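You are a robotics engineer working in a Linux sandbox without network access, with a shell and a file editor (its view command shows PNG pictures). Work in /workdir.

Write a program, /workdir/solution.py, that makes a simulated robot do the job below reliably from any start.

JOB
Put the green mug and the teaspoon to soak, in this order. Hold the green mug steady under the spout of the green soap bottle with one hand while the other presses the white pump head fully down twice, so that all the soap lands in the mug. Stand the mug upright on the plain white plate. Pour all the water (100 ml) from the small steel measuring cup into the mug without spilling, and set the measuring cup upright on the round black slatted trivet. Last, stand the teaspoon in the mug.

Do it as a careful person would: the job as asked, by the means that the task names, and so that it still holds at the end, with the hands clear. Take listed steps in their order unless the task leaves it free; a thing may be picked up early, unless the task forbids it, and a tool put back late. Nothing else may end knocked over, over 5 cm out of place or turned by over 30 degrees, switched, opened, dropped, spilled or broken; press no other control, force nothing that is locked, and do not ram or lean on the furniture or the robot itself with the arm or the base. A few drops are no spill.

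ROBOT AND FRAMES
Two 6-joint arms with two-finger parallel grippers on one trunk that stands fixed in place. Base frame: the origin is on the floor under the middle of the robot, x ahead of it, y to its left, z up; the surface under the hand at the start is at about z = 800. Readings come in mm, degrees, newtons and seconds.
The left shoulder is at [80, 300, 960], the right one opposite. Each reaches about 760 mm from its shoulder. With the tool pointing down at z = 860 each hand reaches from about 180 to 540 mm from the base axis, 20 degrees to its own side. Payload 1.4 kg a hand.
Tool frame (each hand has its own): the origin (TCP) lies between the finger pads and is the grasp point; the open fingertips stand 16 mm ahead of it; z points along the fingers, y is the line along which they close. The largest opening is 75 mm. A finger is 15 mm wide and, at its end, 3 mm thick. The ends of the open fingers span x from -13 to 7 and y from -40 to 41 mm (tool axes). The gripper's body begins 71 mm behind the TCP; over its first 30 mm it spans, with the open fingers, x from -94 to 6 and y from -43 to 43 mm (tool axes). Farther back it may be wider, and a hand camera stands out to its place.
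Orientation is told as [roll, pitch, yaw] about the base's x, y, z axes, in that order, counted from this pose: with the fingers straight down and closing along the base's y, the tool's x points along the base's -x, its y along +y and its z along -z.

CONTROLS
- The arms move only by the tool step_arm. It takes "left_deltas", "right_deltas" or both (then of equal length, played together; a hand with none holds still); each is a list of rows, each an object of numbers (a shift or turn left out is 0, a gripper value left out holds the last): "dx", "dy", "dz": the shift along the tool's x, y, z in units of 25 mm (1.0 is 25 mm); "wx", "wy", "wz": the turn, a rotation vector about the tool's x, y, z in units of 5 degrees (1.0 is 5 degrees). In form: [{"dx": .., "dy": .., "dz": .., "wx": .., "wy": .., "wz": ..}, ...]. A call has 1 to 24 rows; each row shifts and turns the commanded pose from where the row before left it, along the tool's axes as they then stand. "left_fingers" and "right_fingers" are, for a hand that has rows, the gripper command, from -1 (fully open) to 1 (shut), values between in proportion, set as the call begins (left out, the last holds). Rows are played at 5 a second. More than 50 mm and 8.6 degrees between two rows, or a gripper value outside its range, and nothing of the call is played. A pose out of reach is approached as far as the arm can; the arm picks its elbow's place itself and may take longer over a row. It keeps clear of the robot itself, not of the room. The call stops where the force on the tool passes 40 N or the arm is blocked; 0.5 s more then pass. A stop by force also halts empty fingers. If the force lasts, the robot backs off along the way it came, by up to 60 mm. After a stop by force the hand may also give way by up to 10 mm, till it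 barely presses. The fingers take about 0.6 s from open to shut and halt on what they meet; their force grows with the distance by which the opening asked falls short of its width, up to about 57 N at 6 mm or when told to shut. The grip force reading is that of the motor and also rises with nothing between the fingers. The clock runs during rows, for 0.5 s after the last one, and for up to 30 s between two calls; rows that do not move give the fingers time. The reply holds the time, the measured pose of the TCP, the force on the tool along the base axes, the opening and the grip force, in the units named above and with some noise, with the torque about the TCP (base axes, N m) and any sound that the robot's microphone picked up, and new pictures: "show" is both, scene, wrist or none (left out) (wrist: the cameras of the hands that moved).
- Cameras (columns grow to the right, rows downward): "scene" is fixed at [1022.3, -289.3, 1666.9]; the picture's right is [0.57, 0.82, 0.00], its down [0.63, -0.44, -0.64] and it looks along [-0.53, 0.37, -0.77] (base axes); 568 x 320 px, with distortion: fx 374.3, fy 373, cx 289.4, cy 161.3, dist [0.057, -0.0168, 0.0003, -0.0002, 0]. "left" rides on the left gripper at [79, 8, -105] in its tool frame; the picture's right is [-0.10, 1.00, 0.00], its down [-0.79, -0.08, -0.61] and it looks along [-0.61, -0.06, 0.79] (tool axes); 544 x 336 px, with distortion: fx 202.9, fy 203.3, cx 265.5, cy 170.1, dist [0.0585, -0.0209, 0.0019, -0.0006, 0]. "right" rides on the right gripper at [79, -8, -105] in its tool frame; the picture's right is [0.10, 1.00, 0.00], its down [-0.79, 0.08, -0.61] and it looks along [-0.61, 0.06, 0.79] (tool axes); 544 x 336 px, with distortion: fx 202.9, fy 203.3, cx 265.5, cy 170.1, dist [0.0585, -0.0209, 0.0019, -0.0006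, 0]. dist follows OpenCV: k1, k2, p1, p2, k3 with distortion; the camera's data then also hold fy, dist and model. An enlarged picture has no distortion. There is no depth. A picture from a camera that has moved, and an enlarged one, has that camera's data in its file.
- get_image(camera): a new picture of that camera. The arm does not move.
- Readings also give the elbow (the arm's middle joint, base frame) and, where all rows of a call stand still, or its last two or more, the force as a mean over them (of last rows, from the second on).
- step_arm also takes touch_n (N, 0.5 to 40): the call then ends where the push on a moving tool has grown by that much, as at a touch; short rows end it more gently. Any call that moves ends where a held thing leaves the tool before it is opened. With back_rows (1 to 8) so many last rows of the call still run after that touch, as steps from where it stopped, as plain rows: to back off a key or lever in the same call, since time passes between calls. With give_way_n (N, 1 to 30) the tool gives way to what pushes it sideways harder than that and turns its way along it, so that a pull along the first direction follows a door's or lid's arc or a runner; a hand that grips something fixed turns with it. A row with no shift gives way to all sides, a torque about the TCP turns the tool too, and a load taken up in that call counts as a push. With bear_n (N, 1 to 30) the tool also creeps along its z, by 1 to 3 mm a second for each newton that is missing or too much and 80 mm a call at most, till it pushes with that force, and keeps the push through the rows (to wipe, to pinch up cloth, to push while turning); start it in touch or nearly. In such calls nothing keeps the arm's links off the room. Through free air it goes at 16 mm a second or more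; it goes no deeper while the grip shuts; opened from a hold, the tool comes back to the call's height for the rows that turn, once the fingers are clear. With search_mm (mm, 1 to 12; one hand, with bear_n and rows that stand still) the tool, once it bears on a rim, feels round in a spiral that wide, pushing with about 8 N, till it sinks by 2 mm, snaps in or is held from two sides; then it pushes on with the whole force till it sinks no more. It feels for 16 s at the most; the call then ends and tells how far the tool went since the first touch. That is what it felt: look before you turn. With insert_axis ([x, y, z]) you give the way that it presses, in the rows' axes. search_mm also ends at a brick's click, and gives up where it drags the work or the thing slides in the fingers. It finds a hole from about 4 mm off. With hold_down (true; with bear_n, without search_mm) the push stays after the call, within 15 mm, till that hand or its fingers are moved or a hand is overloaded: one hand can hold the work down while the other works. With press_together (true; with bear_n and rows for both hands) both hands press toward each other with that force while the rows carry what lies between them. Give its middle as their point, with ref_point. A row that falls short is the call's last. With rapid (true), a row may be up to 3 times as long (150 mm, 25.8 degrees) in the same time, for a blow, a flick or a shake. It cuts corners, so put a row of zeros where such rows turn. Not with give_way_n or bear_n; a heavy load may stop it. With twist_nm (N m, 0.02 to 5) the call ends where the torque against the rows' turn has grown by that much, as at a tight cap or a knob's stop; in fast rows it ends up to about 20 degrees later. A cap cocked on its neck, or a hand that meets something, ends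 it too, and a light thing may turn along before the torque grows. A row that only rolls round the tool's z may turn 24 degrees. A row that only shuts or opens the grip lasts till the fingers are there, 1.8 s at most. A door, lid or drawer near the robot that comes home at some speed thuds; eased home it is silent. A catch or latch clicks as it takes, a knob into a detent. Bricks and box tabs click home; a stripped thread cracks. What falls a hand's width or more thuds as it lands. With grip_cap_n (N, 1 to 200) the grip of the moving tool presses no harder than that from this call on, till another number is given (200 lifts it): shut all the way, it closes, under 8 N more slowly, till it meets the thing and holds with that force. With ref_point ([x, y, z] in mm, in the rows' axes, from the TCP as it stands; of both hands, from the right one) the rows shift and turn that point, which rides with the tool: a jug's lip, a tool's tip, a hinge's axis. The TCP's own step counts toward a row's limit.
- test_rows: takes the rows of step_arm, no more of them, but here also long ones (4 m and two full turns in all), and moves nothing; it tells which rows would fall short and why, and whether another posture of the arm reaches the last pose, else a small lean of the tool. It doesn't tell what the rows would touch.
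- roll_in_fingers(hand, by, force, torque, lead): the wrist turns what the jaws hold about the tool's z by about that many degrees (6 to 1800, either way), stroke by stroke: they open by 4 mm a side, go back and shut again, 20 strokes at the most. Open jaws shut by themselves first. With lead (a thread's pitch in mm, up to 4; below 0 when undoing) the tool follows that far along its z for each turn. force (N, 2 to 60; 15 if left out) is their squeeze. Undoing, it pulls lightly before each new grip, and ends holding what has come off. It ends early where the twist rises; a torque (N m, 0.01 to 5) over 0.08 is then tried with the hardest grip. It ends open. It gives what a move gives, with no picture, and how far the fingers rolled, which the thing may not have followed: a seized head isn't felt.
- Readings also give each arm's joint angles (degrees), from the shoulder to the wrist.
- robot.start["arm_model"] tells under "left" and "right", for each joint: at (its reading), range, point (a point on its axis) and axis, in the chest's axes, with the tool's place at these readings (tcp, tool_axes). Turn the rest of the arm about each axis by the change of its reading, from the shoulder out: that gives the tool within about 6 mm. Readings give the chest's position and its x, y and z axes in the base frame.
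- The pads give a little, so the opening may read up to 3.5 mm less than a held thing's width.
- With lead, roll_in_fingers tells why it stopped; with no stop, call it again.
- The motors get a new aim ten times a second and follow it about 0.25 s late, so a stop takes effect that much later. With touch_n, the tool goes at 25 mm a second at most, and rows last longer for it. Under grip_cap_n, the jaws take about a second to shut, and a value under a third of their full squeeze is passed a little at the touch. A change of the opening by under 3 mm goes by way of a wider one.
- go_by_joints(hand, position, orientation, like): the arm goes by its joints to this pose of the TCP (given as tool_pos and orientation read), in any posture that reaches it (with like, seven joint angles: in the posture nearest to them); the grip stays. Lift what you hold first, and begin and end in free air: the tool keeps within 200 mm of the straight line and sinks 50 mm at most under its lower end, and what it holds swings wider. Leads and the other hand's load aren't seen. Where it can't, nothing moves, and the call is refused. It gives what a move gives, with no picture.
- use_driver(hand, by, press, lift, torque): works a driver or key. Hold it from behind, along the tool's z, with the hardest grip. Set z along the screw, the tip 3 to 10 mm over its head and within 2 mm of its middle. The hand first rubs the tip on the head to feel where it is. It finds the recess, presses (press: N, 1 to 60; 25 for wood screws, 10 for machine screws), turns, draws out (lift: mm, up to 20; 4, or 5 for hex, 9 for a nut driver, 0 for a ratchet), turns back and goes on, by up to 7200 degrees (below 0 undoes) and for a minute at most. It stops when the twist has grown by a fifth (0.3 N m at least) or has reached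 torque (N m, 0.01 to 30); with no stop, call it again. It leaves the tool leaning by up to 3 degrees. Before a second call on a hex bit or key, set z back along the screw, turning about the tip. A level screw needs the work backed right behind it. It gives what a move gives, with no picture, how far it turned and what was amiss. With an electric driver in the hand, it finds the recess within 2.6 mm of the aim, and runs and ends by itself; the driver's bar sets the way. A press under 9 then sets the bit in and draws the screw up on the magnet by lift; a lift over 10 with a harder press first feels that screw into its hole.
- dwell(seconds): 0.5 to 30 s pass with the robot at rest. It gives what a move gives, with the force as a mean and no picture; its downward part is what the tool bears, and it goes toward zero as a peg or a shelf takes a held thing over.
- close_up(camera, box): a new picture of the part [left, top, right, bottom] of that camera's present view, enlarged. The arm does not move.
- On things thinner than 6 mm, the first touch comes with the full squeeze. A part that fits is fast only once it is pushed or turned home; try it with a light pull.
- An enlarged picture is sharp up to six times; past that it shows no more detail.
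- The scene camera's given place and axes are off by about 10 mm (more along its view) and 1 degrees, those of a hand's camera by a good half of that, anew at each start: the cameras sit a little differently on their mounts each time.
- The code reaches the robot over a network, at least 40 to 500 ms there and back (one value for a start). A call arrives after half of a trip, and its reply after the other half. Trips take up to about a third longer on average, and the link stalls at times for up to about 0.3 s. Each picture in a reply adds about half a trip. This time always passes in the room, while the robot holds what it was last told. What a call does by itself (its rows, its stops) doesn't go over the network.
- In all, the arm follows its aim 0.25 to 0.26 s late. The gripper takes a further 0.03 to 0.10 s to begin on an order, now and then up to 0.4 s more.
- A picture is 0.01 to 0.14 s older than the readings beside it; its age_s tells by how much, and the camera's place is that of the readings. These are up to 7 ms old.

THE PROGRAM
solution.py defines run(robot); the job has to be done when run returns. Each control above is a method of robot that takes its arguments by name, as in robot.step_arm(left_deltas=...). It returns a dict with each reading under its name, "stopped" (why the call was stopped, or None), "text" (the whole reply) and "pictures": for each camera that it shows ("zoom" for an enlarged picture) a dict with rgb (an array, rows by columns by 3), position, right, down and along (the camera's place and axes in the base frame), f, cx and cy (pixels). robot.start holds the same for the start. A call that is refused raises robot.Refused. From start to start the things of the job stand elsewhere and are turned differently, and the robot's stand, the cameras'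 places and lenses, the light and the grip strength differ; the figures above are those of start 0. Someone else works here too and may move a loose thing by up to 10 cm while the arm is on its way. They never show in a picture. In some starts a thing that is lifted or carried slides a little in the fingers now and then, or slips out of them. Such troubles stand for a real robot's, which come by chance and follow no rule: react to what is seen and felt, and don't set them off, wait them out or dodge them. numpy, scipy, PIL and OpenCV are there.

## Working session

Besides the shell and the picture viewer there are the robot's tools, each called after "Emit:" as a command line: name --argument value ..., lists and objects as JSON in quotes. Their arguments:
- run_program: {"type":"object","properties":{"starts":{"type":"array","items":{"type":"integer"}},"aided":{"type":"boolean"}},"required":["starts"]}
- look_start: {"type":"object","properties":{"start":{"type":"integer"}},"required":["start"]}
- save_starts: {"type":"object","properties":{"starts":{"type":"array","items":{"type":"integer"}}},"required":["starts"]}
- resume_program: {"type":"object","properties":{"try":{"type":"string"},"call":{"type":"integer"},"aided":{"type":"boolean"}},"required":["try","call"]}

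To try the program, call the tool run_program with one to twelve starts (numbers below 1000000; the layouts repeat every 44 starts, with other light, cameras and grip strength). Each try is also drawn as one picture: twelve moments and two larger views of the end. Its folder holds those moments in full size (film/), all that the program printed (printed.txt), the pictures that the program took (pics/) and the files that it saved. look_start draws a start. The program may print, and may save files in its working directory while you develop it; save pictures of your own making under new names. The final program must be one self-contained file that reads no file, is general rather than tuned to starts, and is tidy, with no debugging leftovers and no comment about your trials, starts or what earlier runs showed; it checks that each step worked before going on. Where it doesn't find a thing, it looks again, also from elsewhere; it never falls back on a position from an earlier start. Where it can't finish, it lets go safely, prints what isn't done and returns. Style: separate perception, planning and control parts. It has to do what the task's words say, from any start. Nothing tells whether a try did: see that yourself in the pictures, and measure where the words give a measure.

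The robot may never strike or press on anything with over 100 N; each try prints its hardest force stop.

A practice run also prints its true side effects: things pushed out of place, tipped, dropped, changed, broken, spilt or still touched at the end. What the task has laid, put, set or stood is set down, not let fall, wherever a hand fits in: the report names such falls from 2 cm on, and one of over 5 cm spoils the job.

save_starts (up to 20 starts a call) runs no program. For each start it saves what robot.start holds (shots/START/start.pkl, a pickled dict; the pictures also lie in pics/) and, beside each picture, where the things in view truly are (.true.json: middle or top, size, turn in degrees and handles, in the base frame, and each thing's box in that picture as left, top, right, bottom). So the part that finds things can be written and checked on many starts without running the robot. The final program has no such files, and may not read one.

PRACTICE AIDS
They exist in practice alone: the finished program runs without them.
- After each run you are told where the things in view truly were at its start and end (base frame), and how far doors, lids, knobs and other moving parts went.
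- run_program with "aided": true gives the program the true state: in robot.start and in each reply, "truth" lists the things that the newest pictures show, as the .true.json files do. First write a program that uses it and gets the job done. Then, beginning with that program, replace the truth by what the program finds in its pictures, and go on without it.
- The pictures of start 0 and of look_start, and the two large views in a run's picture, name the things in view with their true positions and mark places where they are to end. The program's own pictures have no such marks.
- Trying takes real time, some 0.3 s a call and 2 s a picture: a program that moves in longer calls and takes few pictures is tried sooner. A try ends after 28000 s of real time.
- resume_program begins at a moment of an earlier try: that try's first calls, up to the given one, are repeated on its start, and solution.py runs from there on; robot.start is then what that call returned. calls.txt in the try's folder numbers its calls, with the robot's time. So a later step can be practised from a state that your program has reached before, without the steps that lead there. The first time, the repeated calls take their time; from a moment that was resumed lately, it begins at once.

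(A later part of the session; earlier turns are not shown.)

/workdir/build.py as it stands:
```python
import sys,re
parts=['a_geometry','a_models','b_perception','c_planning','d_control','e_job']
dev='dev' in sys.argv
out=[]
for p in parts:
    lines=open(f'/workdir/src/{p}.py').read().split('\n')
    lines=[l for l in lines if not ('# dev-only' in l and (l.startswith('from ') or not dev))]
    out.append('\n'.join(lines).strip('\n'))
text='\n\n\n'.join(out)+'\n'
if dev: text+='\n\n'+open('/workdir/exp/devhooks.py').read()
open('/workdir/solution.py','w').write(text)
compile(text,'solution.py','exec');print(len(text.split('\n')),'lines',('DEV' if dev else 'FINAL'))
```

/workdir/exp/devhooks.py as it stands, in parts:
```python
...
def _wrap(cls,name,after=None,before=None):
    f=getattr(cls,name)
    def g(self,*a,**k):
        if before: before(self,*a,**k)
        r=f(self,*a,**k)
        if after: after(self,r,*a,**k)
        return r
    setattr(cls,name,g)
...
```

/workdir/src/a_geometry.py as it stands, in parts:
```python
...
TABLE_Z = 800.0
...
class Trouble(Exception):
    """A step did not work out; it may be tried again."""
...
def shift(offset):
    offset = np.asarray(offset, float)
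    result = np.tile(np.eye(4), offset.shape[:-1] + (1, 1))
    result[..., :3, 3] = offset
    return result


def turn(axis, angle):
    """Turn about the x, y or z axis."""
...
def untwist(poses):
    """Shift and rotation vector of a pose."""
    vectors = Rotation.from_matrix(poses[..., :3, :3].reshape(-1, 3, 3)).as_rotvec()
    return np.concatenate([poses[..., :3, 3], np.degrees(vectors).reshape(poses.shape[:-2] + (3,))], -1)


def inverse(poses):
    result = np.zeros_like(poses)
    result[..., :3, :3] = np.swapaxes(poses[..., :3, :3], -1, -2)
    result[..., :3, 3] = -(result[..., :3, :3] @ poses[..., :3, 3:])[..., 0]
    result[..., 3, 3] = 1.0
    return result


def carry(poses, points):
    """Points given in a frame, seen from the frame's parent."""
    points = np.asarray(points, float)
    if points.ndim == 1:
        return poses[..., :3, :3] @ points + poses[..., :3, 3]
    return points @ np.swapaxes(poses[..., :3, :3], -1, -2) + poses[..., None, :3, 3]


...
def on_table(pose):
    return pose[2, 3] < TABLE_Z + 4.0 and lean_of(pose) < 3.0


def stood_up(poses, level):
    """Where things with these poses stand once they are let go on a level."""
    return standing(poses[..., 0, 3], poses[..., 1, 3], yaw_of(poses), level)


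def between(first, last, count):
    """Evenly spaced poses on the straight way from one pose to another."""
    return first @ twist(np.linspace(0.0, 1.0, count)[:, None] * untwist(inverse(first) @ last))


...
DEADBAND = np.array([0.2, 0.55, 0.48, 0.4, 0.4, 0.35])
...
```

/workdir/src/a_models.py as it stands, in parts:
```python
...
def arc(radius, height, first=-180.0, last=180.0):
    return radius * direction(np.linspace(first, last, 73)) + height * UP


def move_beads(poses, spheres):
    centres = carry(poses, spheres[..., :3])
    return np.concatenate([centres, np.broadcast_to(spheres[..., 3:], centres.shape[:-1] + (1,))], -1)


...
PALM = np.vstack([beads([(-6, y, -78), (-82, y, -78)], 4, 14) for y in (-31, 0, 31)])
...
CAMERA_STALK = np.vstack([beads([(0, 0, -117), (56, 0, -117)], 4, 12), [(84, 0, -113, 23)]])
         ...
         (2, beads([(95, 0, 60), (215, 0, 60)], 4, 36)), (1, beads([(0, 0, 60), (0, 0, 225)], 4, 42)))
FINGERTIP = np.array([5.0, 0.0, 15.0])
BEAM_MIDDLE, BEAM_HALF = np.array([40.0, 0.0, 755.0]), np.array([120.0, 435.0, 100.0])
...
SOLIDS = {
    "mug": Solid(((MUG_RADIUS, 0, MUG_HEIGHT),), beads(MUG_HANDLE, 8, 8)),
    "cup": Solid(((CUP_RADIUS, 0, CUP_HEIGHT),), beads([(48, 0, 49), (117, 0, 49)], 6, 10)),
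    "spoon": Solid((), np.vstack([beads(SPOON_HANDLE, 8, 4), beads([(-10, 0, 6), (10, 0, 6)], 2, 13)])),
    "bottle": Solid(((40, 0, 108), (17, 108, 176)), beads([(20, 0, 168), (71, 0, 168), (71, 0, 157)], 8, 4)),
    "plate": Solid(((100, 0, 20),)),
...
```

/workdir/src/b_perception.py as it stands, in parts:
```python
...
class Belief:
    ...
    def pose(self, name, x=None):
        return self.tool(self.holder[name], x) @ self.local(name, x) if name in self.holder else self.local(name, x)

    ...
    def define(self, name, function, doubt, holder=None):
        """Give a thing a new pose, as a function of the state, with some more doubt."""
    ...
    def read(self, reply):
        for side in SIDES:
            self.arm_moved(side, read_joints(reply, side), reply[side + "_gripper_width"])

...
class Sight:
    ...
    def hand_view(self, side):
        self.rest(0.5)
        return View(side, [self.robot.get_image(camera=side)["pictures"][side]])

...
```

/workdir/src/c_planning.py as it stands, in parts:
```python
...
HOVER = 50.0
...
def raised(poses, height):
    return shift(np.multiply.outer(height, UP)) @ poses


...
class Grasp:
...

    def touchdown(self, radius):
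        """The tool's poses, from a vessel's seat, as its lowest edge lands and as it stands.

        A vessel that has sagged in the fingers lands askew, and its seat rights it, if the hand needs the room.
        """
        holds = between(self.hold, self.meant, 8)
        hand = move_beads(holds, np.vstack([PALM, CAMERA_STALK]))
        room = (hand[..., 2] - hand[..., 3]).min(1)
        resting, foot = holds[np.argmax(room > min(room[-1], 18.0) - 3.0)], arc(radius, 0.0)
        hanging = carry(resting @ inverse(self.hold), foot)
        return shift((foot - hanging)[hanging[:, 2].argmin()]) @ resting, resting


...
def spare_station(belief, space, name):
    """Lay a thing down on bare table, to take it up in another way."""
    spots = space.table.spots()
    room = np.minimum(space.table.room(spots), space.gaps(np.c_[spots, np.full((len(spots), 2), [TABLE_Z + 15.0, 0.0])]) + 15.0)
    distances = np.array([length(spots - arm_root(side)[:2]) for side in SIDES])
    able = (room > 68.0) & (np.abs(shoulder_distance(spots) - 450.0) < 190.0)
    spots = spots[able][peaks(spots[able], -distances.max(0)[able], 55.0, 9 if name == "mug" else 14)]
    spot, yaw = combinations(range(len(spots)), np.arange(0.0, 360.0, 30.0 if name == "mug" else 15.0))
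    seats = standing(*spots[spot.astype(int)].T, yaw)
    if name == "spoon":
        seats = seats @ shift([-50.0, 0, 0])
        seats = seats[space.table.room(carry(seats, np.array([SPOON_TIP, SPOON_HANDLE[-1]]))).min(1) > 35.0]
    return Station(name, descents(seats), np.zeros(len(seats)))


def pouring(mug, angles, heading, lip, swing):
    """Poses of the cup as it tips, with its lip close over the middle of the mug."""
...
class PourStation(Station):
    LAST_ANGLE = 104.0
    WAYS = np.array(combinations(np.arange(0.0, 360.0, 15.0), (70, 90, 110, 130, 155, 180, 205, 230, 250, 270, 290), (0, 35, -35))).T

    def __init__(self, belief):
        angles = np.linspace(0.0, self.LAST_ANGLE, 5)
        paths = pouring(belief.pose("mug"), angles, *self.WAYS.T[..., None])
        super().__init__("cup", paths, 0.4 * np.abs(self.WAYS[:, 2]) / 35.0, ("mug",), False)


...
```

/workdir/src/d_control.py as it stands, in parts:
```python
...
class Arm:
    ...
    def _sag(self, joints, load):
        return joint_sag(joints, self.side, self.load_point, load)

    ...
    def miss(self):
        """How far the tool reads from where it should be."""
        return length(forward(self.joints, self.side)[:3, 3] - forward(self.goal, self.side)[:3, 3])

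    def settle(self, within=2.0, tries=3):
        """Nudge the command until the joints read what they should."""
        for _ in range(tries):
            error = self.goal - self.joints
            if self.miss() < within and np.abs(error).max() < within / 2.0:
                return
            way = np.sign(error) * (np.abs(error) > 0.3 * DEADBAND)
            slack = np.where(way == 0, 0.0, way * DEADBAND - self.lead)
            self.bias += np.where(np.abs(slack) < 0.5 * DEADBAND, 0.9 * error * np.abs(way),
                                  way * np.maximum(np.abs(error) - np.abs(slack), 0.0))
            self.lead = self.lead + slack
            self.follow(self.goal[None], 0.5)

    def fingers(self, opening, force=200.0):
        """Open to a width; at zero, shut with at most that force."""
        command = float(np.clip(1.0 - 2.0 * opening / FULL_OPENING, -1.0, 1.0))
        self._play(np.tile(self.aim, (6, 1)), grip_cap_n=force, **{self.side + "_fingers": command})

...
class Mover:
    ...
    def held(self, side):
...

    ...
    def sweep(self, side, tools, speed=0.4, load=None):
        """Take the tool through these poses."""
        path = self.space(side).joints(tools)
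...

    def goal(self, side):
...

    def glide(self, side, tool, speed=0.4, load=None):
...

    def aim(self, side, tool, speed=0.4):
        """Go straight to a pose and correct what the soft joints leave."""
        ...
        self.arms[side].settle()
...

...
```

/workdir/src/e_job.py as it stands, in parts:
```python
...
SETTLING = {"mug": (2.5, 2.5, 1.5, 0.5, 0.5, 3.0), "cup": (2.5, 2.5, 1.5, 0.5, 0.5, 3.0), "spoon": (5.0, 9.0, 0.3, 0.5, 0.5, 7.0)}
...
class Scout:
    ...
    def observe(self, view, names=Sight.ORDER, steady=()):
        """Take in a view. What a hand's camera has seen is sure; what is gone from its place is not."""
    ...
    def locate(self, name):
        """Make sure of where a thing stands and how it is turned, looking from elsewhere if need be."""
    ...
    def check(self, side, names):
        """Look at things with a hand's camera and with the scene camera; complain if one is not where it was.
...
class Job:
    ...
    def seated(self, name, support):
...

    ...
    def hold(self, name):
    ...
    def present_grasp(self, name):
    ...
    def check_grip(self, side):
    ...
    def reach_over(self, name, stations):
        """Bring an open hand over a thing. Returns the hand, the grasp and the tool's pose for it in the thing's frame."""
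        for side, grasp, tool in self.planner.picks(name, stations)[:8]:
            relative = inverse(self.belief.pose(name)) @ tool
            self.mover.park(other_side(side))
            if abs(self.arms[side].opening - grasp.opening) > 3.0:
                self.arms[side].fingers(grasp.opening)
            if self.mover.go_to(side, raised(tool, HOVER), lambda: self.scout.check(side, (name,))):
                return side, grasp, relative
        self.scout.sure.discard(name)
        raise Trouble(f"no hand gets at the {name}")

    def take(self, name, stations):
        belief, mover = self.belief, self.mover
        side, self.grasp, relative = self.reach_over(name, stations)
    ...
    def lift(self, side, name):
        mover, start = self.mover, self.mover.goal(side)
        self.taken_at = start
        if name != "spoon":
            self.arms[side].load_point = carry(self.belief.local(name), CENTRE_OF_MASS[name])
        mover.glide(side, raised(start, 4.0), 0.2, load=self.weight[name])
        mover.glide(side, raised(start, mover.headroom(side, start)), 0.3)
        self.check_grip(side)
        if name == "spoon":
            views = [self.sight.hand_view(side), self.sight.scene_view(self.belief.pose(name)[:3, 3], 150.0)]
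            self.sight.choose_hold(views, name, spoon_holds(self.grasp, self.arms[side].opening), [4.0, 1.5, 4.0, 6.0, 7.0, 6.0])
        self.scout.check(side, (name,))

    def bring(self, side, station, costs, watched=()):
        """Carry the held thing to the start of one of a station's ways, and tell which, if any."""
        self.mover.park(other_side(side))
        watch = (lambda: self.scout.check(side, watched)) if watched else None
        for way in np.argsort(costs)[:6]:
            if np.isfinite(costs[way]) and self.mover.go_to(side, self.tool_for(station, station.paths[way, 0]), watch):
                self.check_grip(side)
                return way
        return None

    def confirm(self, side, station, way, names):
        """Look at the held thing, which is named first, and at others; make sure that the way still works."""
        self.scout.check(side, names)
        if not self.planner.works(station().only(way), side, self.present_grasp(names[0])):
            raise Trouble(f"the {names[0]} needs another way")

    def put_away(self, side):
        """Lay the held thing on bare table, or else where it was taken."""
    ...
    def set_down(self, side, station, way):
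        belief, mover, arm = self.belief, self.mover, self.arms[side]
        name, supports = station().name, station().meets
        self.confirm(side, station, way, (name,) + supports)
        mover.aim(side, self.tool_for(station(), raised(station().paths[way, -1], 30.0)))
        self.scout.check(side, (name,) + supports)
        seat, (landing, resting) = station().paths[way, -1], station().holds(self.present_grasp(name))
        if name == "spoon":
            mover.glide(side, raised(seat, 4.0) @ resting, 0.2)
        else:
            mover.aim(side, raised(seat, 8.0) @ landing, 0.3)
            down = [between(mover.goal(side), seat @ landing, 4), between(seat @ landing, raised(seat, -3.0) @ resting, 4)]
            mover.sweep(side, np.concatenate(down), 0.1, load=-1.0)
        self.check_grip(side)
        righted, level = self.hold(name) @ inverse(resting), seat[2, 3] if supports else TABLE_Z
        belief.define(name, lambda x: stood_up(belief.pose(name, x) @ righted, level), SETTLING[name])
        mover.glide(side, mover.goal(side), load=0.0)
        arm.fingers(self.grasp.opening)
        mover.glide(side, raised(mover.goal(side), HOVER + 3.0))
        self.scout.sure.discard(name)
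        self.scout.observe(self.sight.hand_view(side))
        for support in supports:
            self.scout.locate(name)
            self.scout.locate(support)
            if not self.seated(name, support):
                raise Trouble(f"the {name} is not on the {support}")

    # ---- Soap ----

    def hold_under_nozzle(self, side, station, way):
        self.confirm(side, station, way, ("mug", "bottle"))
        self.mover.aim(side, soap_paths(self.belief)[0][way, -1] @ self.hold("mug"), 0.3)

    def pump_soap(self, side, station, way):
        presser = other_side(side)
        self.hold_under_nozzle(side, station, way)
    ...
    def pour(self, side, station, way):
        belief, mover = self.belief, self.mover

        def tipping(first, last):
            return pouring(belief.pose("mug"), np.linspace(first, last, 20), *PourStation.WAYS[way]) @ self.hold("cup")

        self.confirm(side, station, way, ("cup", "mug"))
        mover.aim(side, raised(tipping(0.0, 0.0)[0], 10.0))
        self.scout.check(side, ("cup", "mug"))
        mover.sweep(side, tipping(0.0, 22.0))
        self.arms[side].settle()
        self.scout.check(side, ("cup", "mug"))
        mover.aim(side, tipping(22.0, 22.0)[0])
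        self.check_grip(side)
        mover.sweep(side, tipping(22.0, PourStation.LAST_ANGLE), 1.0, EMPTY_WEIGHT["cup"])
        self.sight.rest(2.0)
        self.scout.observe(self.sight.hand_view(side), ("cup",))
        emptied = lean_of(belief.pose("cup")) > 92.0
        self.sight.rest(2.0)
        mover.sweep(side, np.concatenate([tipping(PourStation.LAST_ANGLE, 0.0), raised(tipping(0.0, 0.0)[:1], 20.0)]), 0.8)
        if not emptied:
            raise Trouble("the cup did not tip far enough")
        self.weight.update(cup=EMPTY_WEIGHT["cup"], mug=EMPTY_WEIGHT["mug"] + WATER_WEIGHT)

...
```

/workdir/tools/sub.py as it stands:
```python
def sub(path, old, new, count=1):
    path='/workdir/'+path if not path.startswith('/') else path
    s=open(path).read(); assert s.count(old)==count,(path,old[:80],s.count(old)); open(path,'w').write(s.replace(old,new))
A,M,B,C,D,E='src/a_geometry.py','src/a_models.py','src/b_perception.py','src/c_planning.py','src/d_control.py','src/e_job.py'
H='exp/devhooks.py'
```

```bash
cd /workdir && PYTHONPATH=tools:$PYTHONPATH python3 - <<'E'
from sub import *
sub(C,'''        A vessel that has sagged in the fingers lands askew, and its seat rights it, if the hand needs the room.
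        """
        holds = between(self.hold, self.meant, 8)
        hand = move_beads(holds, np.vstack([PALM, CAMERA_STALK]))
        room = (hand[..., 2] - hand[..., 3]).min(1)
        resting, foot = holds[np.argmax(room > min(room[-1], 18.0) - 3.0)], arc(radius, 0.0)
''','''        A vessel that has sagged lands askew, and its seat turns it back between the fingers.
        """
        resting, foot = self.hold @ shift(PINCH) @ turn("y", -self.sag()) @ shift(-PINCH), arc(radius, 0.0)
''')
sub(C,'''    def touchdown(self, radius):''','''    def sag(self):
        """How far the thing has turned between the fingers."""
        return untwist(inverse(self.meant) @ self.hold)[4]

    def has_slid(self):
        """Whether the thing hangs askew or is on its way out of the fingers."""
        return abs(self.sag()) > 12.0 or (carry(self.hold, FINGERTIP) - carry(self.meant, FINGERTIP))[2] > 8.0

    def touchdown(self, radius):''')
sub(M,'''FINGERTIP = np.array([5.0, 0.0, 15.0])''','''FINGERTIP, PINCH = np.array([5.0, 0.0, 15.0]), np.array([0.0, 0.0, 8.0])''')
sub(C,'''        paths = pouring(belief.pose("mug"), angles, *self.WAYS.T[..., None])
''','''        paths = pouring(belief.pose("mug"), angles, *self.WAYS.T[..., None])
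        paths = np.concatenate([raised(paths[:, :1], self.LIFT), paths], 1)
''')
sub(C,'''    LAST_ANGLE = 104.0
''','''    LAST_ANGLE, LIFT = 104.0, 15.0
''')
sub(E,'''        mover.aim(side, raised(tipping(0.0, 0.0)[0], 10.0))''','''        mover.aim(side, raised(tipping(0.0, 0.0)[0], 8.0))''')
sub(E,'''raised(tipping(0.0, 0.0)[:1], 20.0)]), 0.8)''','''raised(tipping(0.0, 0.0)[:1], PourStation.LIFT)]), 0.8)''')
sub(E,'''        mover, start = self.mover, self.mover.goal(side)
        self.taken_at = start
''','''        mover, start, level = self.mover, self.mover.goal(side), self.belief.pose(name)[2, 3]
        self.taken_at = start
''')
sub(E,'''        self.scout.check(side, (name,))

    def bring(''','''        self.scout.check(side, (name,))
        if name != "spoon" and self.present_grasp(name).has_slid():
            landing, resting = self.present_grasp(name).touchdown(SOLIDS[name].drums[0][0])
            self.release(side, stood_up(mover.goal(side) @ inverse(landing), level), landing, resting)
            raise Trouble(f"the {name} slid in the fingers")

    def bring(''')
sub(E,'''        belief, mover, arm = self.belief, self.mover, self.arms[side]
        name, supports = station().name, station().meets
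''','''        mover, name, supports = self.mover, station().name, station().meets
''')
old=open(E).read()
a=old.index('''        if name == "spoon":
            mover.glide(side, raised(seat, 4.0) @ resting, 0.2)''')
b=old.index('''    # ---- Soap ----''')
new='''        if name != "spoon":
            mover.aim(side, raised(seat, 8.0) @ landing, 0.3)
        self.release(side, seat, landing, resting)
        for support in supports:
            self.scout.locate(name)
            self.scout.locate(support)
            if not self.seated(name, support):
                raise Trouble(f"the {name} is not on the {support}")

    def release(self, side, seat, landing, resting):
        """Lower the held thing onto a seat close under it, let go and lift the hand."""
        belief, mover, name = self.belief, self.mover, self.mover.held(side)
        if name == "spoon":
            mover.glide(side, raised(seat, 4.0) @ resting, 0.2)
        else:
            down = [between(mover.goal(side), seat @ landing, 4), between(seat @ landing, raised(seat, -3.0) @ resting, 4)]
            mover.sweep(side, np.concatenate(down), 0.1, load=-1.0)
        self.check_grip(side)
        righted, level = self.hold(name) @ inverse(resting), TABLE_Z if on_table(seat) else seat[2, 3]
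        belief.define(name, lambda x: stood_up(belief.pose(name, x) @ righted, level), SETTLING[name])
        mover.glide(side, mover.goal(side), load=0.0)
        self.arms[side].fingers(self.grasp.opening)
        mover.glide(side, raised(mover.goal(side), HOVER + 3.0))
        self.scout.sure.discard(name)
        self.scout.observe(self.sight.hand_view(side))

'''
open(E,'w').write(old[:a]+new+old[b:])
sub(D,'''    def settle(self, within=2.0, tries=3):
        """Nudge the command until the joints read what they should."""
        for _ in range(tries):
            error = self.goal - self.joints
            if self.miss() < within and np.abs(error).max() < within / 2.0:
                return
''','''    def hindered(self):
        """Whether a joint trails its command by more than friction and load explain."""
        return (np.abs(self.aim + self._sag(self.joints, self.load) - self.joints) > DEADBAND + 2.0).any()

    def settle(self):
        """Nudge the command until the joints read what they should."""
        for within in (2.0, 2.0, 2.0, 5.0, 5.0, 5.0):
            error = self.goal - self.joints
            if self.miss() < within and np.abs(error).max() < within / 2.0 or within > 2.0 and self.hindered():
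                return
''')
E
grep -n "settle(" src/*.py; grep -n "def weight" -A6 src/d_control.py; grep -n "weight()" src/*.py exp/devhooks.py
```

```text
src/d_control.py:82:    def settle(self):
src/d_control.py:176:        self.arms[side].settle()
src/e_job.py:473:        self.arms[side].settle()
117:    def weight(self):
118-        """The load as the lag of the wrist's joints tells it."""
119-        unit = self._sag(self.joints, 1.0)
120-        lag = self.joints - self.aim + self.lead
121-        return float(unit @ lag / (unit @ unit))
122-
123-
exp/devhooks.py:74:_wrap(Arm,'settle',lambda s,r,*a:_p('    settled',s.side,'miss %.1f W %.1f'%(s.miss(),s.weight())))
```

```bash
cd /workdir && PYTHONPATH=tools:$PYTHONPATH python3 - <<'E'
from sub import *
sub(D,'''
    def weight(self):
        """The load as the lag of the wrist's joints tells it."""
        unit = self._sag(self.joints, 1.0)
        lag = self.joints - self.aim + self.lead
        return float(unit @ lag / (unit @ unit))
''','')
sub(H,"_wrap(Arm,'settle',","def _weight(s):\n    u=s._sag(s.joints,1.0);return float(u@(s.joints-s.aim+s.lead)/(u@u))\nArm.weight=_weight\n_wrap(Arm,'settle',")
E
python3 build.py dev && cd exp && timeout 500 python3 plantest.py 0 42 3 2>&1 | tail -12; cd ..
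```

```text
2418 lines DEV
42 1 1 | mug R48(9.4)/1 lay(8.9)/2 R2(5.9)/2 do(5.9)/3 do(0.0)/2 | cup R5(4.5)/1 do(1.0)/2 lay(3.2)/2 L4(0.2)/1 do(0.2)/1 | spoon L2<0,0>(5.2)/1 lay(5.2)/1 R8<0,0>(2.2)/1 do(1.9)/2 9s
3 1 1 | mug L1(2.3)/2 do(2.3)/2 do(0.0)/2 | cup L4(1.7)/1 do(0.5)/2 do(0.1)/3 | spoon L8<5,9>(3.9)/1 do(1.1)/2 8s
```

Emit:
run_program --starts '[32,71,79,42,34,36,37,38,39,40,41,43]' --aided true

```text
start 32: the program ran to its end; ended at 537 s after 337 calls; force stops 0; side effects: none; picture: runs/035_start32/film.png
truly, at the start (base frame, mm): mug middle [505.0, 25.0, 847.0], turned 158.0 degrees; soap pump middle [619.0, 50.0, 965.0], slid to -0.0 (shut 0.0, open 13.0); side plate middle [468.0, -191.0, 810.0], turned -102.0 degrees; measuring cup middle [460.0, 205.0, 826.0], turned -37.0 degrees; trivet middle [770.0, 180.0, 809.0], turned 90.0 degrees; teaspoon middle [621.0, 300.0, 807.0], turned 86.0 degrees; kitchen roll middle [420.0, -400.0, 915.0], turned 90.0 degrees; soap bottle middle [630.0, 50.0, 866.0], turned 0.0 degrees; frying pan middle [786.0, -366.0, 840.0], turned 109.0 degrees; plastic cup middle [823.0, -174.0, 841.0], turned 65.0 degrees; small tray middle [817.0, -124.0, 810.0], turned 90.0 degrees; skimmer middle [450.0, -700.0, 809.0], turned 90.0 degrees; tongs middle [585.0, -705.0, 815.0], turned 90.0 degrees; measuring jug middle [830.0, 400.0, 872.0], turned 50.0 degrees
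truly, at the end (base frame, mm): mug middle [453.0, -192.0, 854.0], turned 180.0 degrees; soap pump middle [619.0, 50.0, 965.0], slid to -0.0 (shut 0.0, open 13.0); side plate middle [468.0, -191.0, 810.0], turned -102.0 degrees; measuring cup middle [719.0, 167.0, 844.0], turned 180.0 degrees; trivet middle [770.0, 180.0, 809.0], turned 90.0 degrees; teaspoon middle [471.0, -208.0, 875.0], turned 93.0 degrees; kitchen roll middle [420.0, -400.0, 915.0], turned 90.0 degrees
truly, parts that move: soap pump slides from 0 (shut) to 13 (open) mm: -0 at the start, -0 to 2.2 on the way, -0 at the end; thermometer button slides from 0 (shut) to 2 (open) mm: -0 at the start, -0 to -0 on the way, -0 at the end
All done.

start 71: the program ran to its end; ended at 683 s after 467 calls; force stops 0; side effects: none; picture: runs/035_start71/film.png
truly, at the start (base frame, mm): mug middle [591.0, -179.0, 847.0], turned -147.0 degrees; soap pump middle [756.0, -22.0, 965.0], slid to -0.0 (shut 0.0, open 13.0); side plate middle [779.0, -288.0, 810.0], turned -72.0 degrees; measuring cup middle [446.0, 45.0, 826.0], turned -148.0 degrees; trivet middle [771.0, 177.0, 809.0], turned 135.0 degrees; teaspoon middle [566.0, 192.0, 807.0], turned -157.0 degrees; measuring jug middle [658.0, 375.0, 872.0], turned 95.0 degrees
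truly, at the end (base frame, mm): mug middle [765.0, -288.0, 854.0], turned 179.0 degrees; soap pump middle [756.0, -22.0, 965.0], slid to -0.0 (shut 0.0, open 13.0); side plate middle [779.0, -288.0, 810.0], turned -72.0 degrees; measuring cup middle [731.0, 166.0, 844.0], turned -164.0 degrees; trivet middle [771.0, 177.0, 809.0], turned 135.0 degrees; teaspoon middle [801.0, -275.0, 878.0], turned -147.0 degrees
truly, parts that move: soap pump slides from 0 (shut) to 13 (open) mm: -0 at the start, -0 to 3.7 on the way, -0 at the end
soap in the mug: the mug has been moved
soap in the mug: the mug slid in the fingers
water in the mug: the cup slid in the fingers
All done.

start 79: the program ran to its end; ended at 749 s after 485 calls; force stops 0; side effects: none; picture: runs/035_start79/film.png
truly, at the start (base frame, mm): mug middle [580.0, -216.0, 847.0], turned -132.0 degrees; soap pump middle [756.0, -93.0, 965.0], slid to -0.0 (shut 0.0, open 13.0); side plate middle [785.0, -382.0, 810.0], turned -23.0 degrees; measuring cup middle [403.0, -39.0, 826.0], turned 176.0 degrees; trivet middle [815.0, 138.0, 809.0], turned 59.0 degrees; teaspoon middle [531.0, 77.0, 807.0], turned 39.0 degrees; measuring jug middle [658.0, 304.0, 872.0], turned 95.0 degrees; soap bottle middle [764.0, -85.0, 866.0], turned 45.0 degrees
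truly, at the end (base frame, mm): mug middle [770.0, -384.0, 854.0], turned 180.0 degrees; soap pump middle [756.0, -93.0, 965.0], slid to -0.0 (shut 0.0, open 13.0); side plate middle [785.0, -382.0, 810.0], turned -23.0 degrees; measuring cup middle [737.0, 141.0, 844.0], turned 177.0 degrees; trivet middle [815.0, 138.0, 809.0], turned 58.0 degrees; teaspoon middle [802.0, -404.0, 879.0], turned 122.0 degrees
truly, parts that move: soap pump slides from 0 (shut) to 13 (open) mm: -0 at the start, -0 to 3.3 on the way, -0 at the end; thermometer button slides from 0 (shut) to 2 (open) mm: -0 at the start, -0 to -0 on the way, -0 at the end
All done.

start 42: the program ran to its end; ended at 791 s after 483 calls; force stops 0; side effects: none; picture: runs/035_start42/film.png
truly, at the start (base frame, mm): mug middle [634.0, -109.0, 847.0], turned 50.0 degrees; soap pump middle [756.0, -22.0, 965.0], slid to -0.0 (shut 0.0, open 13.0); side plate middle [783.0, -306.0, 810.0], turned -39.0 degrees; measuring cup middle [599.0, 17.0, 826.0], turned -139.0 degrees; trivet middle [771.0, 177.0, 809.0], turned 135.0 degrees; teaspoon middle [472.0, 223.0, 807.0], turned 128.0 degrees; measuring jug middle [658.0, 375.0, 872.0], turned 95.0 degrees
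truly, at the end (base frame, mm): mug middle [768.0, -308.0, 854.0], turned 180.0 degrees; soap pump middle [757.0, -22.0, 965.0], slid to -0.0 (shut 0.0, open 13.0); side plate middle [783.0, -306.0, 810.0], turned -39.0 degrees; measuring cup middle [710.0, 190.0, 844.0], turned 165.0 degrees; trivet middle [771.0, 177.0, 809.0], turned 135.0 degrees; teaspoon middle [795.0, -288.0, 879.0], turned -106.0 degrees
truly, parts that move: soap pump slides from 0 (shut) to 13 (open) mm: -0 at the start, -0 to 3.4 on the way, -0 at the end
teaspoon in the mug: the spoon has been moved
All done.

start 34: the program ran to its end; ended at 583 s after 345 calls; force stops 0; side effects: none; picture: runs/035_start34/film.png
truly, at the start (base frame, mm): mug middle [353.0, -166.0, 847.0], turned -18.0 degrees; soap pump middle [519.0, -150.0, 965.0], slid to -0.0 (shut 0.0, open 13.0); side plate middle [440.0, -350.0, 810.0], turned 90.0 degrees; measuring cup middle [374.0, 110.0, 826.0], turned 154.0 degrees; trivet middle [709.0, -26.0, 809.0], turned 84.0 degrees; teaspoon middle [554.0, 222.0, 807.0], turned -88.0 degrees; soap bottle middle [530.0, -150.0, 866.0], turned 0.0 degrees; kitchen roll middle [320.0, -600.0, 915.0], turned 90.0 degrees; small tray middle [717.0, -324.0, 810.0], turned 90.0 degrees; plastic cup middle [723.0, -374.0, 841.0], turned 65.0 degrees; measuring jug middle [730.0, 200.0, 872.0], turned 50.0 degrees
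truly, at the end (base frame, mm): mug middle [462.0, -352.0, 854.0], turned 4.0 degrees; soap pump middle [519.0, -150.0, 965.0], slid to -0.0 (shut 0.0, open 13.0); side plate middle [440.0, -350.0, 810.0], turned 90.0 degrees; measuring cup middle [658.0, 5.0, 844.0], turned 151.0 degrees; trivet middle [709.0, -26.0, 809.0], turned 84.0 degrees; teaspoon middle [428.0, -370.0, 877.0], turned 36.0 degrees; kitchen roll middle [320.0, -600.0, 915.0], turned 90.0 degrees
truly, parts that move: soap pump slides from 0 (shut) to 13 (open) mm: -0 at the start, -0 to 3 on the way, -0 at the end; thermometer button slides from 0 (shut) to 2 (open) mm: -0 at the start, -0 to -0 on the way, -0 at the end
measuring cup on the trivet: the cup cannot be brought to its place
teaspoon in the mug: the spoon has been moved
All done.

start 36: the program ran to its end; ended at 330 s after 221 calls; force stops 0; side effects: measuring cup is still touched; picture: runs/035_start36/film.png
truly, at the start (base frame, mm): mug middle [459.0, 131.0, 847.0], turned -79.0 degrees; soap pump middle [569.0, 100.0, 965.0], slid to -0.0 (shut 0.0, open 13.0); side plate middle [382.0, -112.0, 810.0], turned -113.0 degrees; measuring cup middle [415.0, 328.0, 826.0], turned -142.0 degrees; trivet middle [785.0, 222.0, 809.0], turned -180.0 degrees; teaspoon middle [594.0, 399.0, 807.0], turned 173.0 degrees; kitchen roll middle [370.0, -350.0, 915.0], turned 90.0 degrees; soap bottle middle [580.0, 100.0, 866.0], turned 0.0 degrees; plastic cup middle [773.0, -124.0, 841.0], turned 65.0 degrees; measuring jug middle [780.0, 450.0, 872.0], turned 50.0 degrees; frying pan middle [736.0, -316.0, 840.0], turned 109.0 degrees; small tray middle [767.0, -74.0, 810.0], turned 90.0 degrees
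truly, at the end (base frame, mm): mug middle [368.0, -126.0, 854.0], turned -136.0 degrees; soap pump middle [569.0, 100.0, 965.0], slid to -0.0 (shut 0.0, open 13.0); side plate middle [382.0, -112.0, 810.0], turned -114.0 degrees; measuring cup middle [415.0, 327.0, 847.0], turned -141.0 degrees; trivet middle [785.0, 222.0, 809.0], turned -180.0 degrees; teaspoon middle [594.0, 399.0, 807.0], turned 173.0 degrees; kitchen roll middle [370.0, -350.0, 915.0], turned 90.0 degrees; soap bottle middle [580.0, 100.0, 866.0], turned 0.0 degrees; measuring jug middle [780.0, 450.0, 872.0], turned 50.0 degrees; skimmer middle [400.0, -650.0, 809.0], turned 90.0 degrees
truly, parts that move: soap pump slides from 0 (shut) to 13 (open) mm: -0 at the start, -0 to 2.6 on the way, -0 at the end
water in the mug: no hand gets at the cup
water in the mug: no hand gets at the cup
water in the mug: no hand gets at the cup
water in the mug: no hand gets at the cup
water in the mug: no hand gets at the cup
water in the mug: no hand gets at the cup
water in the mug: no hand gets at the cup
water in the mug: there is no place for the cup
water in the mug: there is no place for the cup
Giving up: there is no place for the cup
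clearing the left hand: there is no place for the cup
Not done: water in the mug, measuring cup on the trivet, teaspoon in the mug

start 37: the program ran to its end; ended at 633 s after 396 calls; force stops 0; side effects: none; picture: runs/035_start37/film.png
truly, at the start (base frame, mm): mug middle [351.0, -151.0, 847.0], turned 41.0 degrees; soap pump middle [519.0, -150.0, 965.0], slid to -0.0 (shut 0.0, open 13.0); side plate middle [342.0, -389.0, 810.0], turned -71.0 degrees; measuring cup middle [295.0, 146.0, 826.0], turned 173.0 degrees; trivet middle [739.0, -37.0, 809.0], turned -172.0 degrees; teaspoon middle [552.0, 72.0, 807.0], turned 139.0 degrees; soap bottle middle [530.0, -150.0, 866.0], turned 0.0 degrees; kitchen roll middle [320.0, -600.0, 915.0], turned 90.0 degrees; small tray middle [717.0, -324.0, 810.0], turned 90.0 degrees; plastic cup middle [723.0, -374.0, 841.0], turned 65.0 degrees; measuring jug middle [730.0, 200.0, 872.0], turned 50.0 degrees
truly, at the end (base frame, mm): mug middle [366.0, -393.0, 854.0], turned 4.0 degrees; soap pump middle [519.0, -150.0, 965.0], slid to -0.0 (shut 0.0, open 13.0); side plate middle [342.0, -389.0, 810.0], turned -71.0 degrees; measuring cup middle [685.0, -46.0, 844.0], turned 179.0 degrees; trivet middle [739.0, -37.0, 809.0], turned -172.0 degrees; teaspoon middle [361.0, -412.0, 877.0], turned 131.0 degrees; kitchen roll middle [320.0, -600.0, 915.0], turned 90.0 degrees
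truly, parts that move: soap pump slides from 0 (shut) to 13 (open) mm: -0 at the start, -0 to 2.4 on the way, -0 at the end; thermometer button slides from 0 (shut) to 2 (open) mm: -0 at the start, -0 to -0 on the way, -0 at the end
teaspoon in the mug: the spoon has been moved
All done.

start 38: the program ran to its end; ended at 553 s after 304 calls; force stops 0; side effects: none; picture: runs/035_start38/film.png
truly, at the start (base frame, mm): mug middle [422.0, 130.0, 847.0], turned 179.0 degrees; soap pump middle [569.0, 100.0, 965.0], slid to -0.0 (shut 0.0, open 13.0); side plate middle [421.0, -93.0, 810.0], turned 177.0 degrees; measuring cup middle [416.0, 269.0, 826.0], turned 160.0 degrees; trivet middle [767.0, 200.0, 809.0], turned 110.0 degrees; teaspoon middle [591.0, 308.0, 807.0], turned -86.0 degrees; kitchen roll middle [370.0, -350.0, 915.0], turned 90.0 degrees; soap bottle middle [580.0, 100.0, 866.0], turned 0.0 degrees; plastic cup middle [773.0, -124.0, 841.0], turned 65.0 degrees; measuring jug middle [780.0, 450.0, 872.0], turned 50.0 degrees; frying pan middle [736.0, -316.0, 840.0], turned 109.0 degrees; small tray middle [767.0, -74.0, 810.0], turned 90.0 degrees; skimmer middle [400.0, -650.0, 809.0], turned 90.0 degrees
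truly, at the end (base frame, mm): mug middle [409.0, -86.0, 854.0], turned 150.0 degrees; soap pump middle [569.0, 100.0, 965.0], slid to -0.0 (shut 0.0, open 13.0); side plate middle [421.0, -93.0, 810.0], turned 177.0 degrees; measuring cup middle [728.0, 197.0, 844.0], turned -179.0 degrees; trivet middle [767.0, 200.0, 809.0], turned 110.0 degrees; teaspoon middle [444.0, -109.0, 879.0], turned 135.0 degrees; kitchen roll middle [370.0, -350.0, 915.0], turned 90.0 degrees; skimmer middle [400.0, -650.0, 809.0], turned 90.0 degrees
truly, parts that move: soap pump slides from 0 (shut) to 13 (open) mm: -0 at the start, -0 to 3.1 on the way, -0 at the end; thermometer button slides from 0 (shut) to 2 (open) mm: -0 at the start, -0 to -0 on the way, -0 at the end
All done.

start 39: the program ran to its end; ended at 634 s after 350 calls; force stops 0; side effects: none; picture: runs/035_start39/film.png
truly, at the start (base frame, mm): mug middle [285.0, -175.0, 847.0], turned 141.0 degrees; soap pump middle [469.0, -200.0, 965.0], slid to -0.0 (shut 0.0, open 13.0); side plate middle [329.0, -464.0, 810.0], turned -96.0 degrees; measuring cup middle [403.0, -10.0, 826.0], turned -2.0 degrees; trivet middle [671.0, -125.0, 809.0], turned 1.0 degrees; teaspoon middle [480.0, 180.0, 807.0], turned 89.0 degrees; soap bottle middle [480.0, -200.0, 866.0], turned 0.0 degrees; small tray middle [667.0, -374.0, 810.0], turned 90.0 degrees; plastic cup middle [673.0, -424.0, 841.0], turned 65.0 degrees; measuring jug middle [680.0, 150.0, 872.0], turned 50.0 degrees; kitchen roll middle [270.0, -650.0, 915.0], turned 90.0 degrees; probe thermometer middle [830.0, -390.0, 813.0], turned 86.0 degrees
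truly, at the end (base frame, mm): mug middle [328.0, -447.0, 854.0], turned 91.0 degrees; soap pump middle [469.0, -200.0, 965.0], slid to -0.0 (shut 0.0, open 13.0); side plate middle [329.0, -464.0, 810.0], turned -96.0 degrees; measuring cup middle [635.0, -116.0, 844.0], turned 163.0 degrees; trivet middle [671.0, -125.0, 809.0], turned 1.0 degrees; teaspoon middle [327.0, -486.0, 877.0], turned 88.0 degrees; kitchen roll middle [270.0, -650.0, 915.0], turned 90.0 degrees; soap bottle middle [480.0, -200.0, 866.0], turned 0.0 degrees
truly, parts that move: soap pump slides from 0 (shut) to 13 (open) mm: -0 at the start, -0 to 2 on the way, -0 at the end; thermometer button slides from 0 (shut) to 2 (open) mm: -0 at the start, -0 to -0 on the way, -0 at the end
All done.

start 40: the program ran to its end; ended at 574 s after 357 calls; force stops 0; side effects: none; picture: runs/035_start40/film.png
truly, at the start (base frame, mm): mug middle [415.0, -179.0, 847.0], turned -29.0 degrees; soap pump middle [569.0, -200.0, 965.0], slid to -0.0 (shut 0.0, open 13.0); side plate middle [372.0, -430.0, 810.0], turned -90.0 degrees; measuring cup middle [376.0, -20.0, 826.0], turned -88.0 degrees; trivet middle [751.0, -93.0, 809.0], turned 15.0 degrees; teaspoon middle [610.0, 165.0, 807.0], turned 59.0 degrees; soap bottle middle [580.0, -200.0, 866.0], turned 0.0 degrees; kitchen roll middle [370.0, -650.0, 915.0], turned 90.0 degrees; small tray middle [767.0, -374.0, 810.0], turned 90.0 degrees; plastic cup middle [773.0, -424.0, 841.0], turned 65.0 degrees; measuring jug middle [780.0, 150.0, 872.0], turned 50.0 degrees
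truly, at the end (base frame, mm): mug middle [399.0, -431.0, 854.0], turned 8.0 degrees; soap pump middle [569.0, -200.0, 965.0], slid to -0.0 (shut 0.0, open 13.0); side plate middle [372.0, -430.0, 810.0], turned -90.0 degrees; measuring cup middle [696.0, -83.0, 844.0], turned 178.0 degrees; trivet middle [751.0, -93.0, 809.0], turned 15.0 degrees; teaspoon middle [400.0, -415.0, 879.0], turned -129.0 degrees; kitchen roll middle [370.0, -650.0, 915.0], turned 90.0 degrees
truly, parts that move: soap pump slides from 0 (shut) to 13 (open) mm: -0 at the start, -0 to 2.6 on the way, -0 at the end
teaspoon in the mug: the left arm was stopped: stopped in row 10 (left hand): the held thing left the tool; the commanded pose is now the measured one
All done.

start 41: the program ran to its end; ended at 559 s after 390 calls; force stops 0; side effects: none; picture: runs/035_start41/film.png
truly, at the start (base frame, mm): mug middle [422.0, -132.0, 847.0], turned -1.0 degrees; soap pump middle [519.0, -250.0, 965.0], slid to -0.0 (shut 0.0, open 13.0); side plate middle [378.0, -440.0, 810.0], turned 179.0 degrees; measuring cup middle [329.0, 42.0, 826.0], turned 164.0 degrees; trivet middle [724.0, -172.0, 809.0], turned 92.0 degrees; teaspoon middle [549.0, 89.0, 807.0], turned -125.0 degrees; soap bottle middle [530.0, -250.0, 866.0], turned 0.0 degrees; small tray middle [717.0, -424.0, 810.0], turned 90.0 degrees; plastic cup middle [723.0, -474.0, 841.0], turned 65.0 degrees; measuring jug middle [730.0, 100.0, 872.0], turned 50.0 degrees; kitchen roll middle [320.0, -700.0, 915.0], turned 90.0 degrees
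truly, at the end (base frame, mm): mug middle [403.0, -439.0, 854.0], turned 7.0 degrees; soap pump middle [519.0, -250.0, 965.0], slid to -0.0 (shut 0.0, open 13.0); side plate middle [378.0, -440.0, 810.0], turned 179.0 degrees; measuring cup middle [669.0, -159.0, 844.0], turned -177.0 degrees; trivet middle [724.0, -172.0, 809.0], turned 92.0 degrees; teaspoon middle [399.0, -459.0, 878.0], turned 131.0 degrees; kitchen roll middle [320.0, -700.0, 915.0], turned 90.0 degrees
truly, parts that move: soap pump slides from 0 (shut) to 13 (open) mm: -0 at the start, -0 to 4.3 on the way, -0 at the end; thermometer button slides from 0 (shut) to 2 (open) mm: -0 at the start, -0 to -0 on the way, -0 at the end
soap in the mug: the right arm was stopped: stopped in row 10 (right hand): the held thing left the tool; the commanded pose is now the measured one
teaspoon in the mug: the spoon has been moved
All done.

start 43: the program ran to its end; ended at 872 s after 456 calls; force stops 0; side effects: none; picture: runs/035_start43/film.png
truly, at the start (base frame, mm): mug middle [372.0, 100.0, 847.0], turned 177.0 degrees; soap pump middle [519.0, 50.0, 965.0], slid to -0.0 (shut 0.0, open 13.0); side plate middle [347.0, -183.0, 810.0], turned 27.0 degrees; measuring cup middle [390.0, 405.0, 826.0], turned 86.0 degrees; trivet middle [721.0, 150.0, 809.0], turned 23.0 degrees; teaspoon middle [550.0, 412.0, 807.0], turned 138.0 degrees; kitchen roll middle [320.0, -400.0, 915.0], turned 90.0 degrees; soap bottle middle [530.0, 50.0, 866.0], turned 0.0 degrees; frying pan middle [686.0, -366.0, 840.0], turned 109.0 degrees; plastic cup middle [723.0, -174.0, 841.0], turned 65.0 degrees; measuring jug middle [730.0, 400.0, 872.0], turned 50.0 degrees; small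 tray middle [717.0, -124.0, 810.0], turned 90.0 degrees; skimmer middle [350.0, -700.0, 809.0], turned 90.0 degrees; tongs middle [485.0, -705.0, 815.0], turned 90.0 degrees
truly, at the end (base frame, mm): mug middle [335.0, -184.0, 854.0], turned 179.0 degrees; soap pump middle [519.0, 50.0, 965.0], slid to -0.0 (shut 0.0, open 13.0); side plate middle [347.0, -183.0, 810.0], turned 27.0 degrees; measuring cup middle [688.0, 171.0, 844.0], turned 149.0 degrees; trivet middle [721.0, 150.0, 809.0], turned 23.0 degrees; teaspoon middle [366.0, -199.0, 876.0], turned 138.0 degrees; kitchen roll middle [320.0, -400.0, 915.0], turned 90.0 degrees; skimmer middle [350.0, -700.0, 809.0], turned 90.0 degrees
truly, parts that move: soap pump slides from 0 (shut) to 13 (open) mm: -0 at the start, -0 to 3.5 on the way, -0 at the end; thermometer button slides from 0 (shut) to 2 (open) mm: -0 at the start, -0 to -0 on the way, -0 at the end
soap in the mug: the mug slid in the fingers
teaspoon in the mug: the left arm was stopped: stopped in row 12 (left hand): the held thing left the tool; the commanded pose is now the measured one
All done.
```

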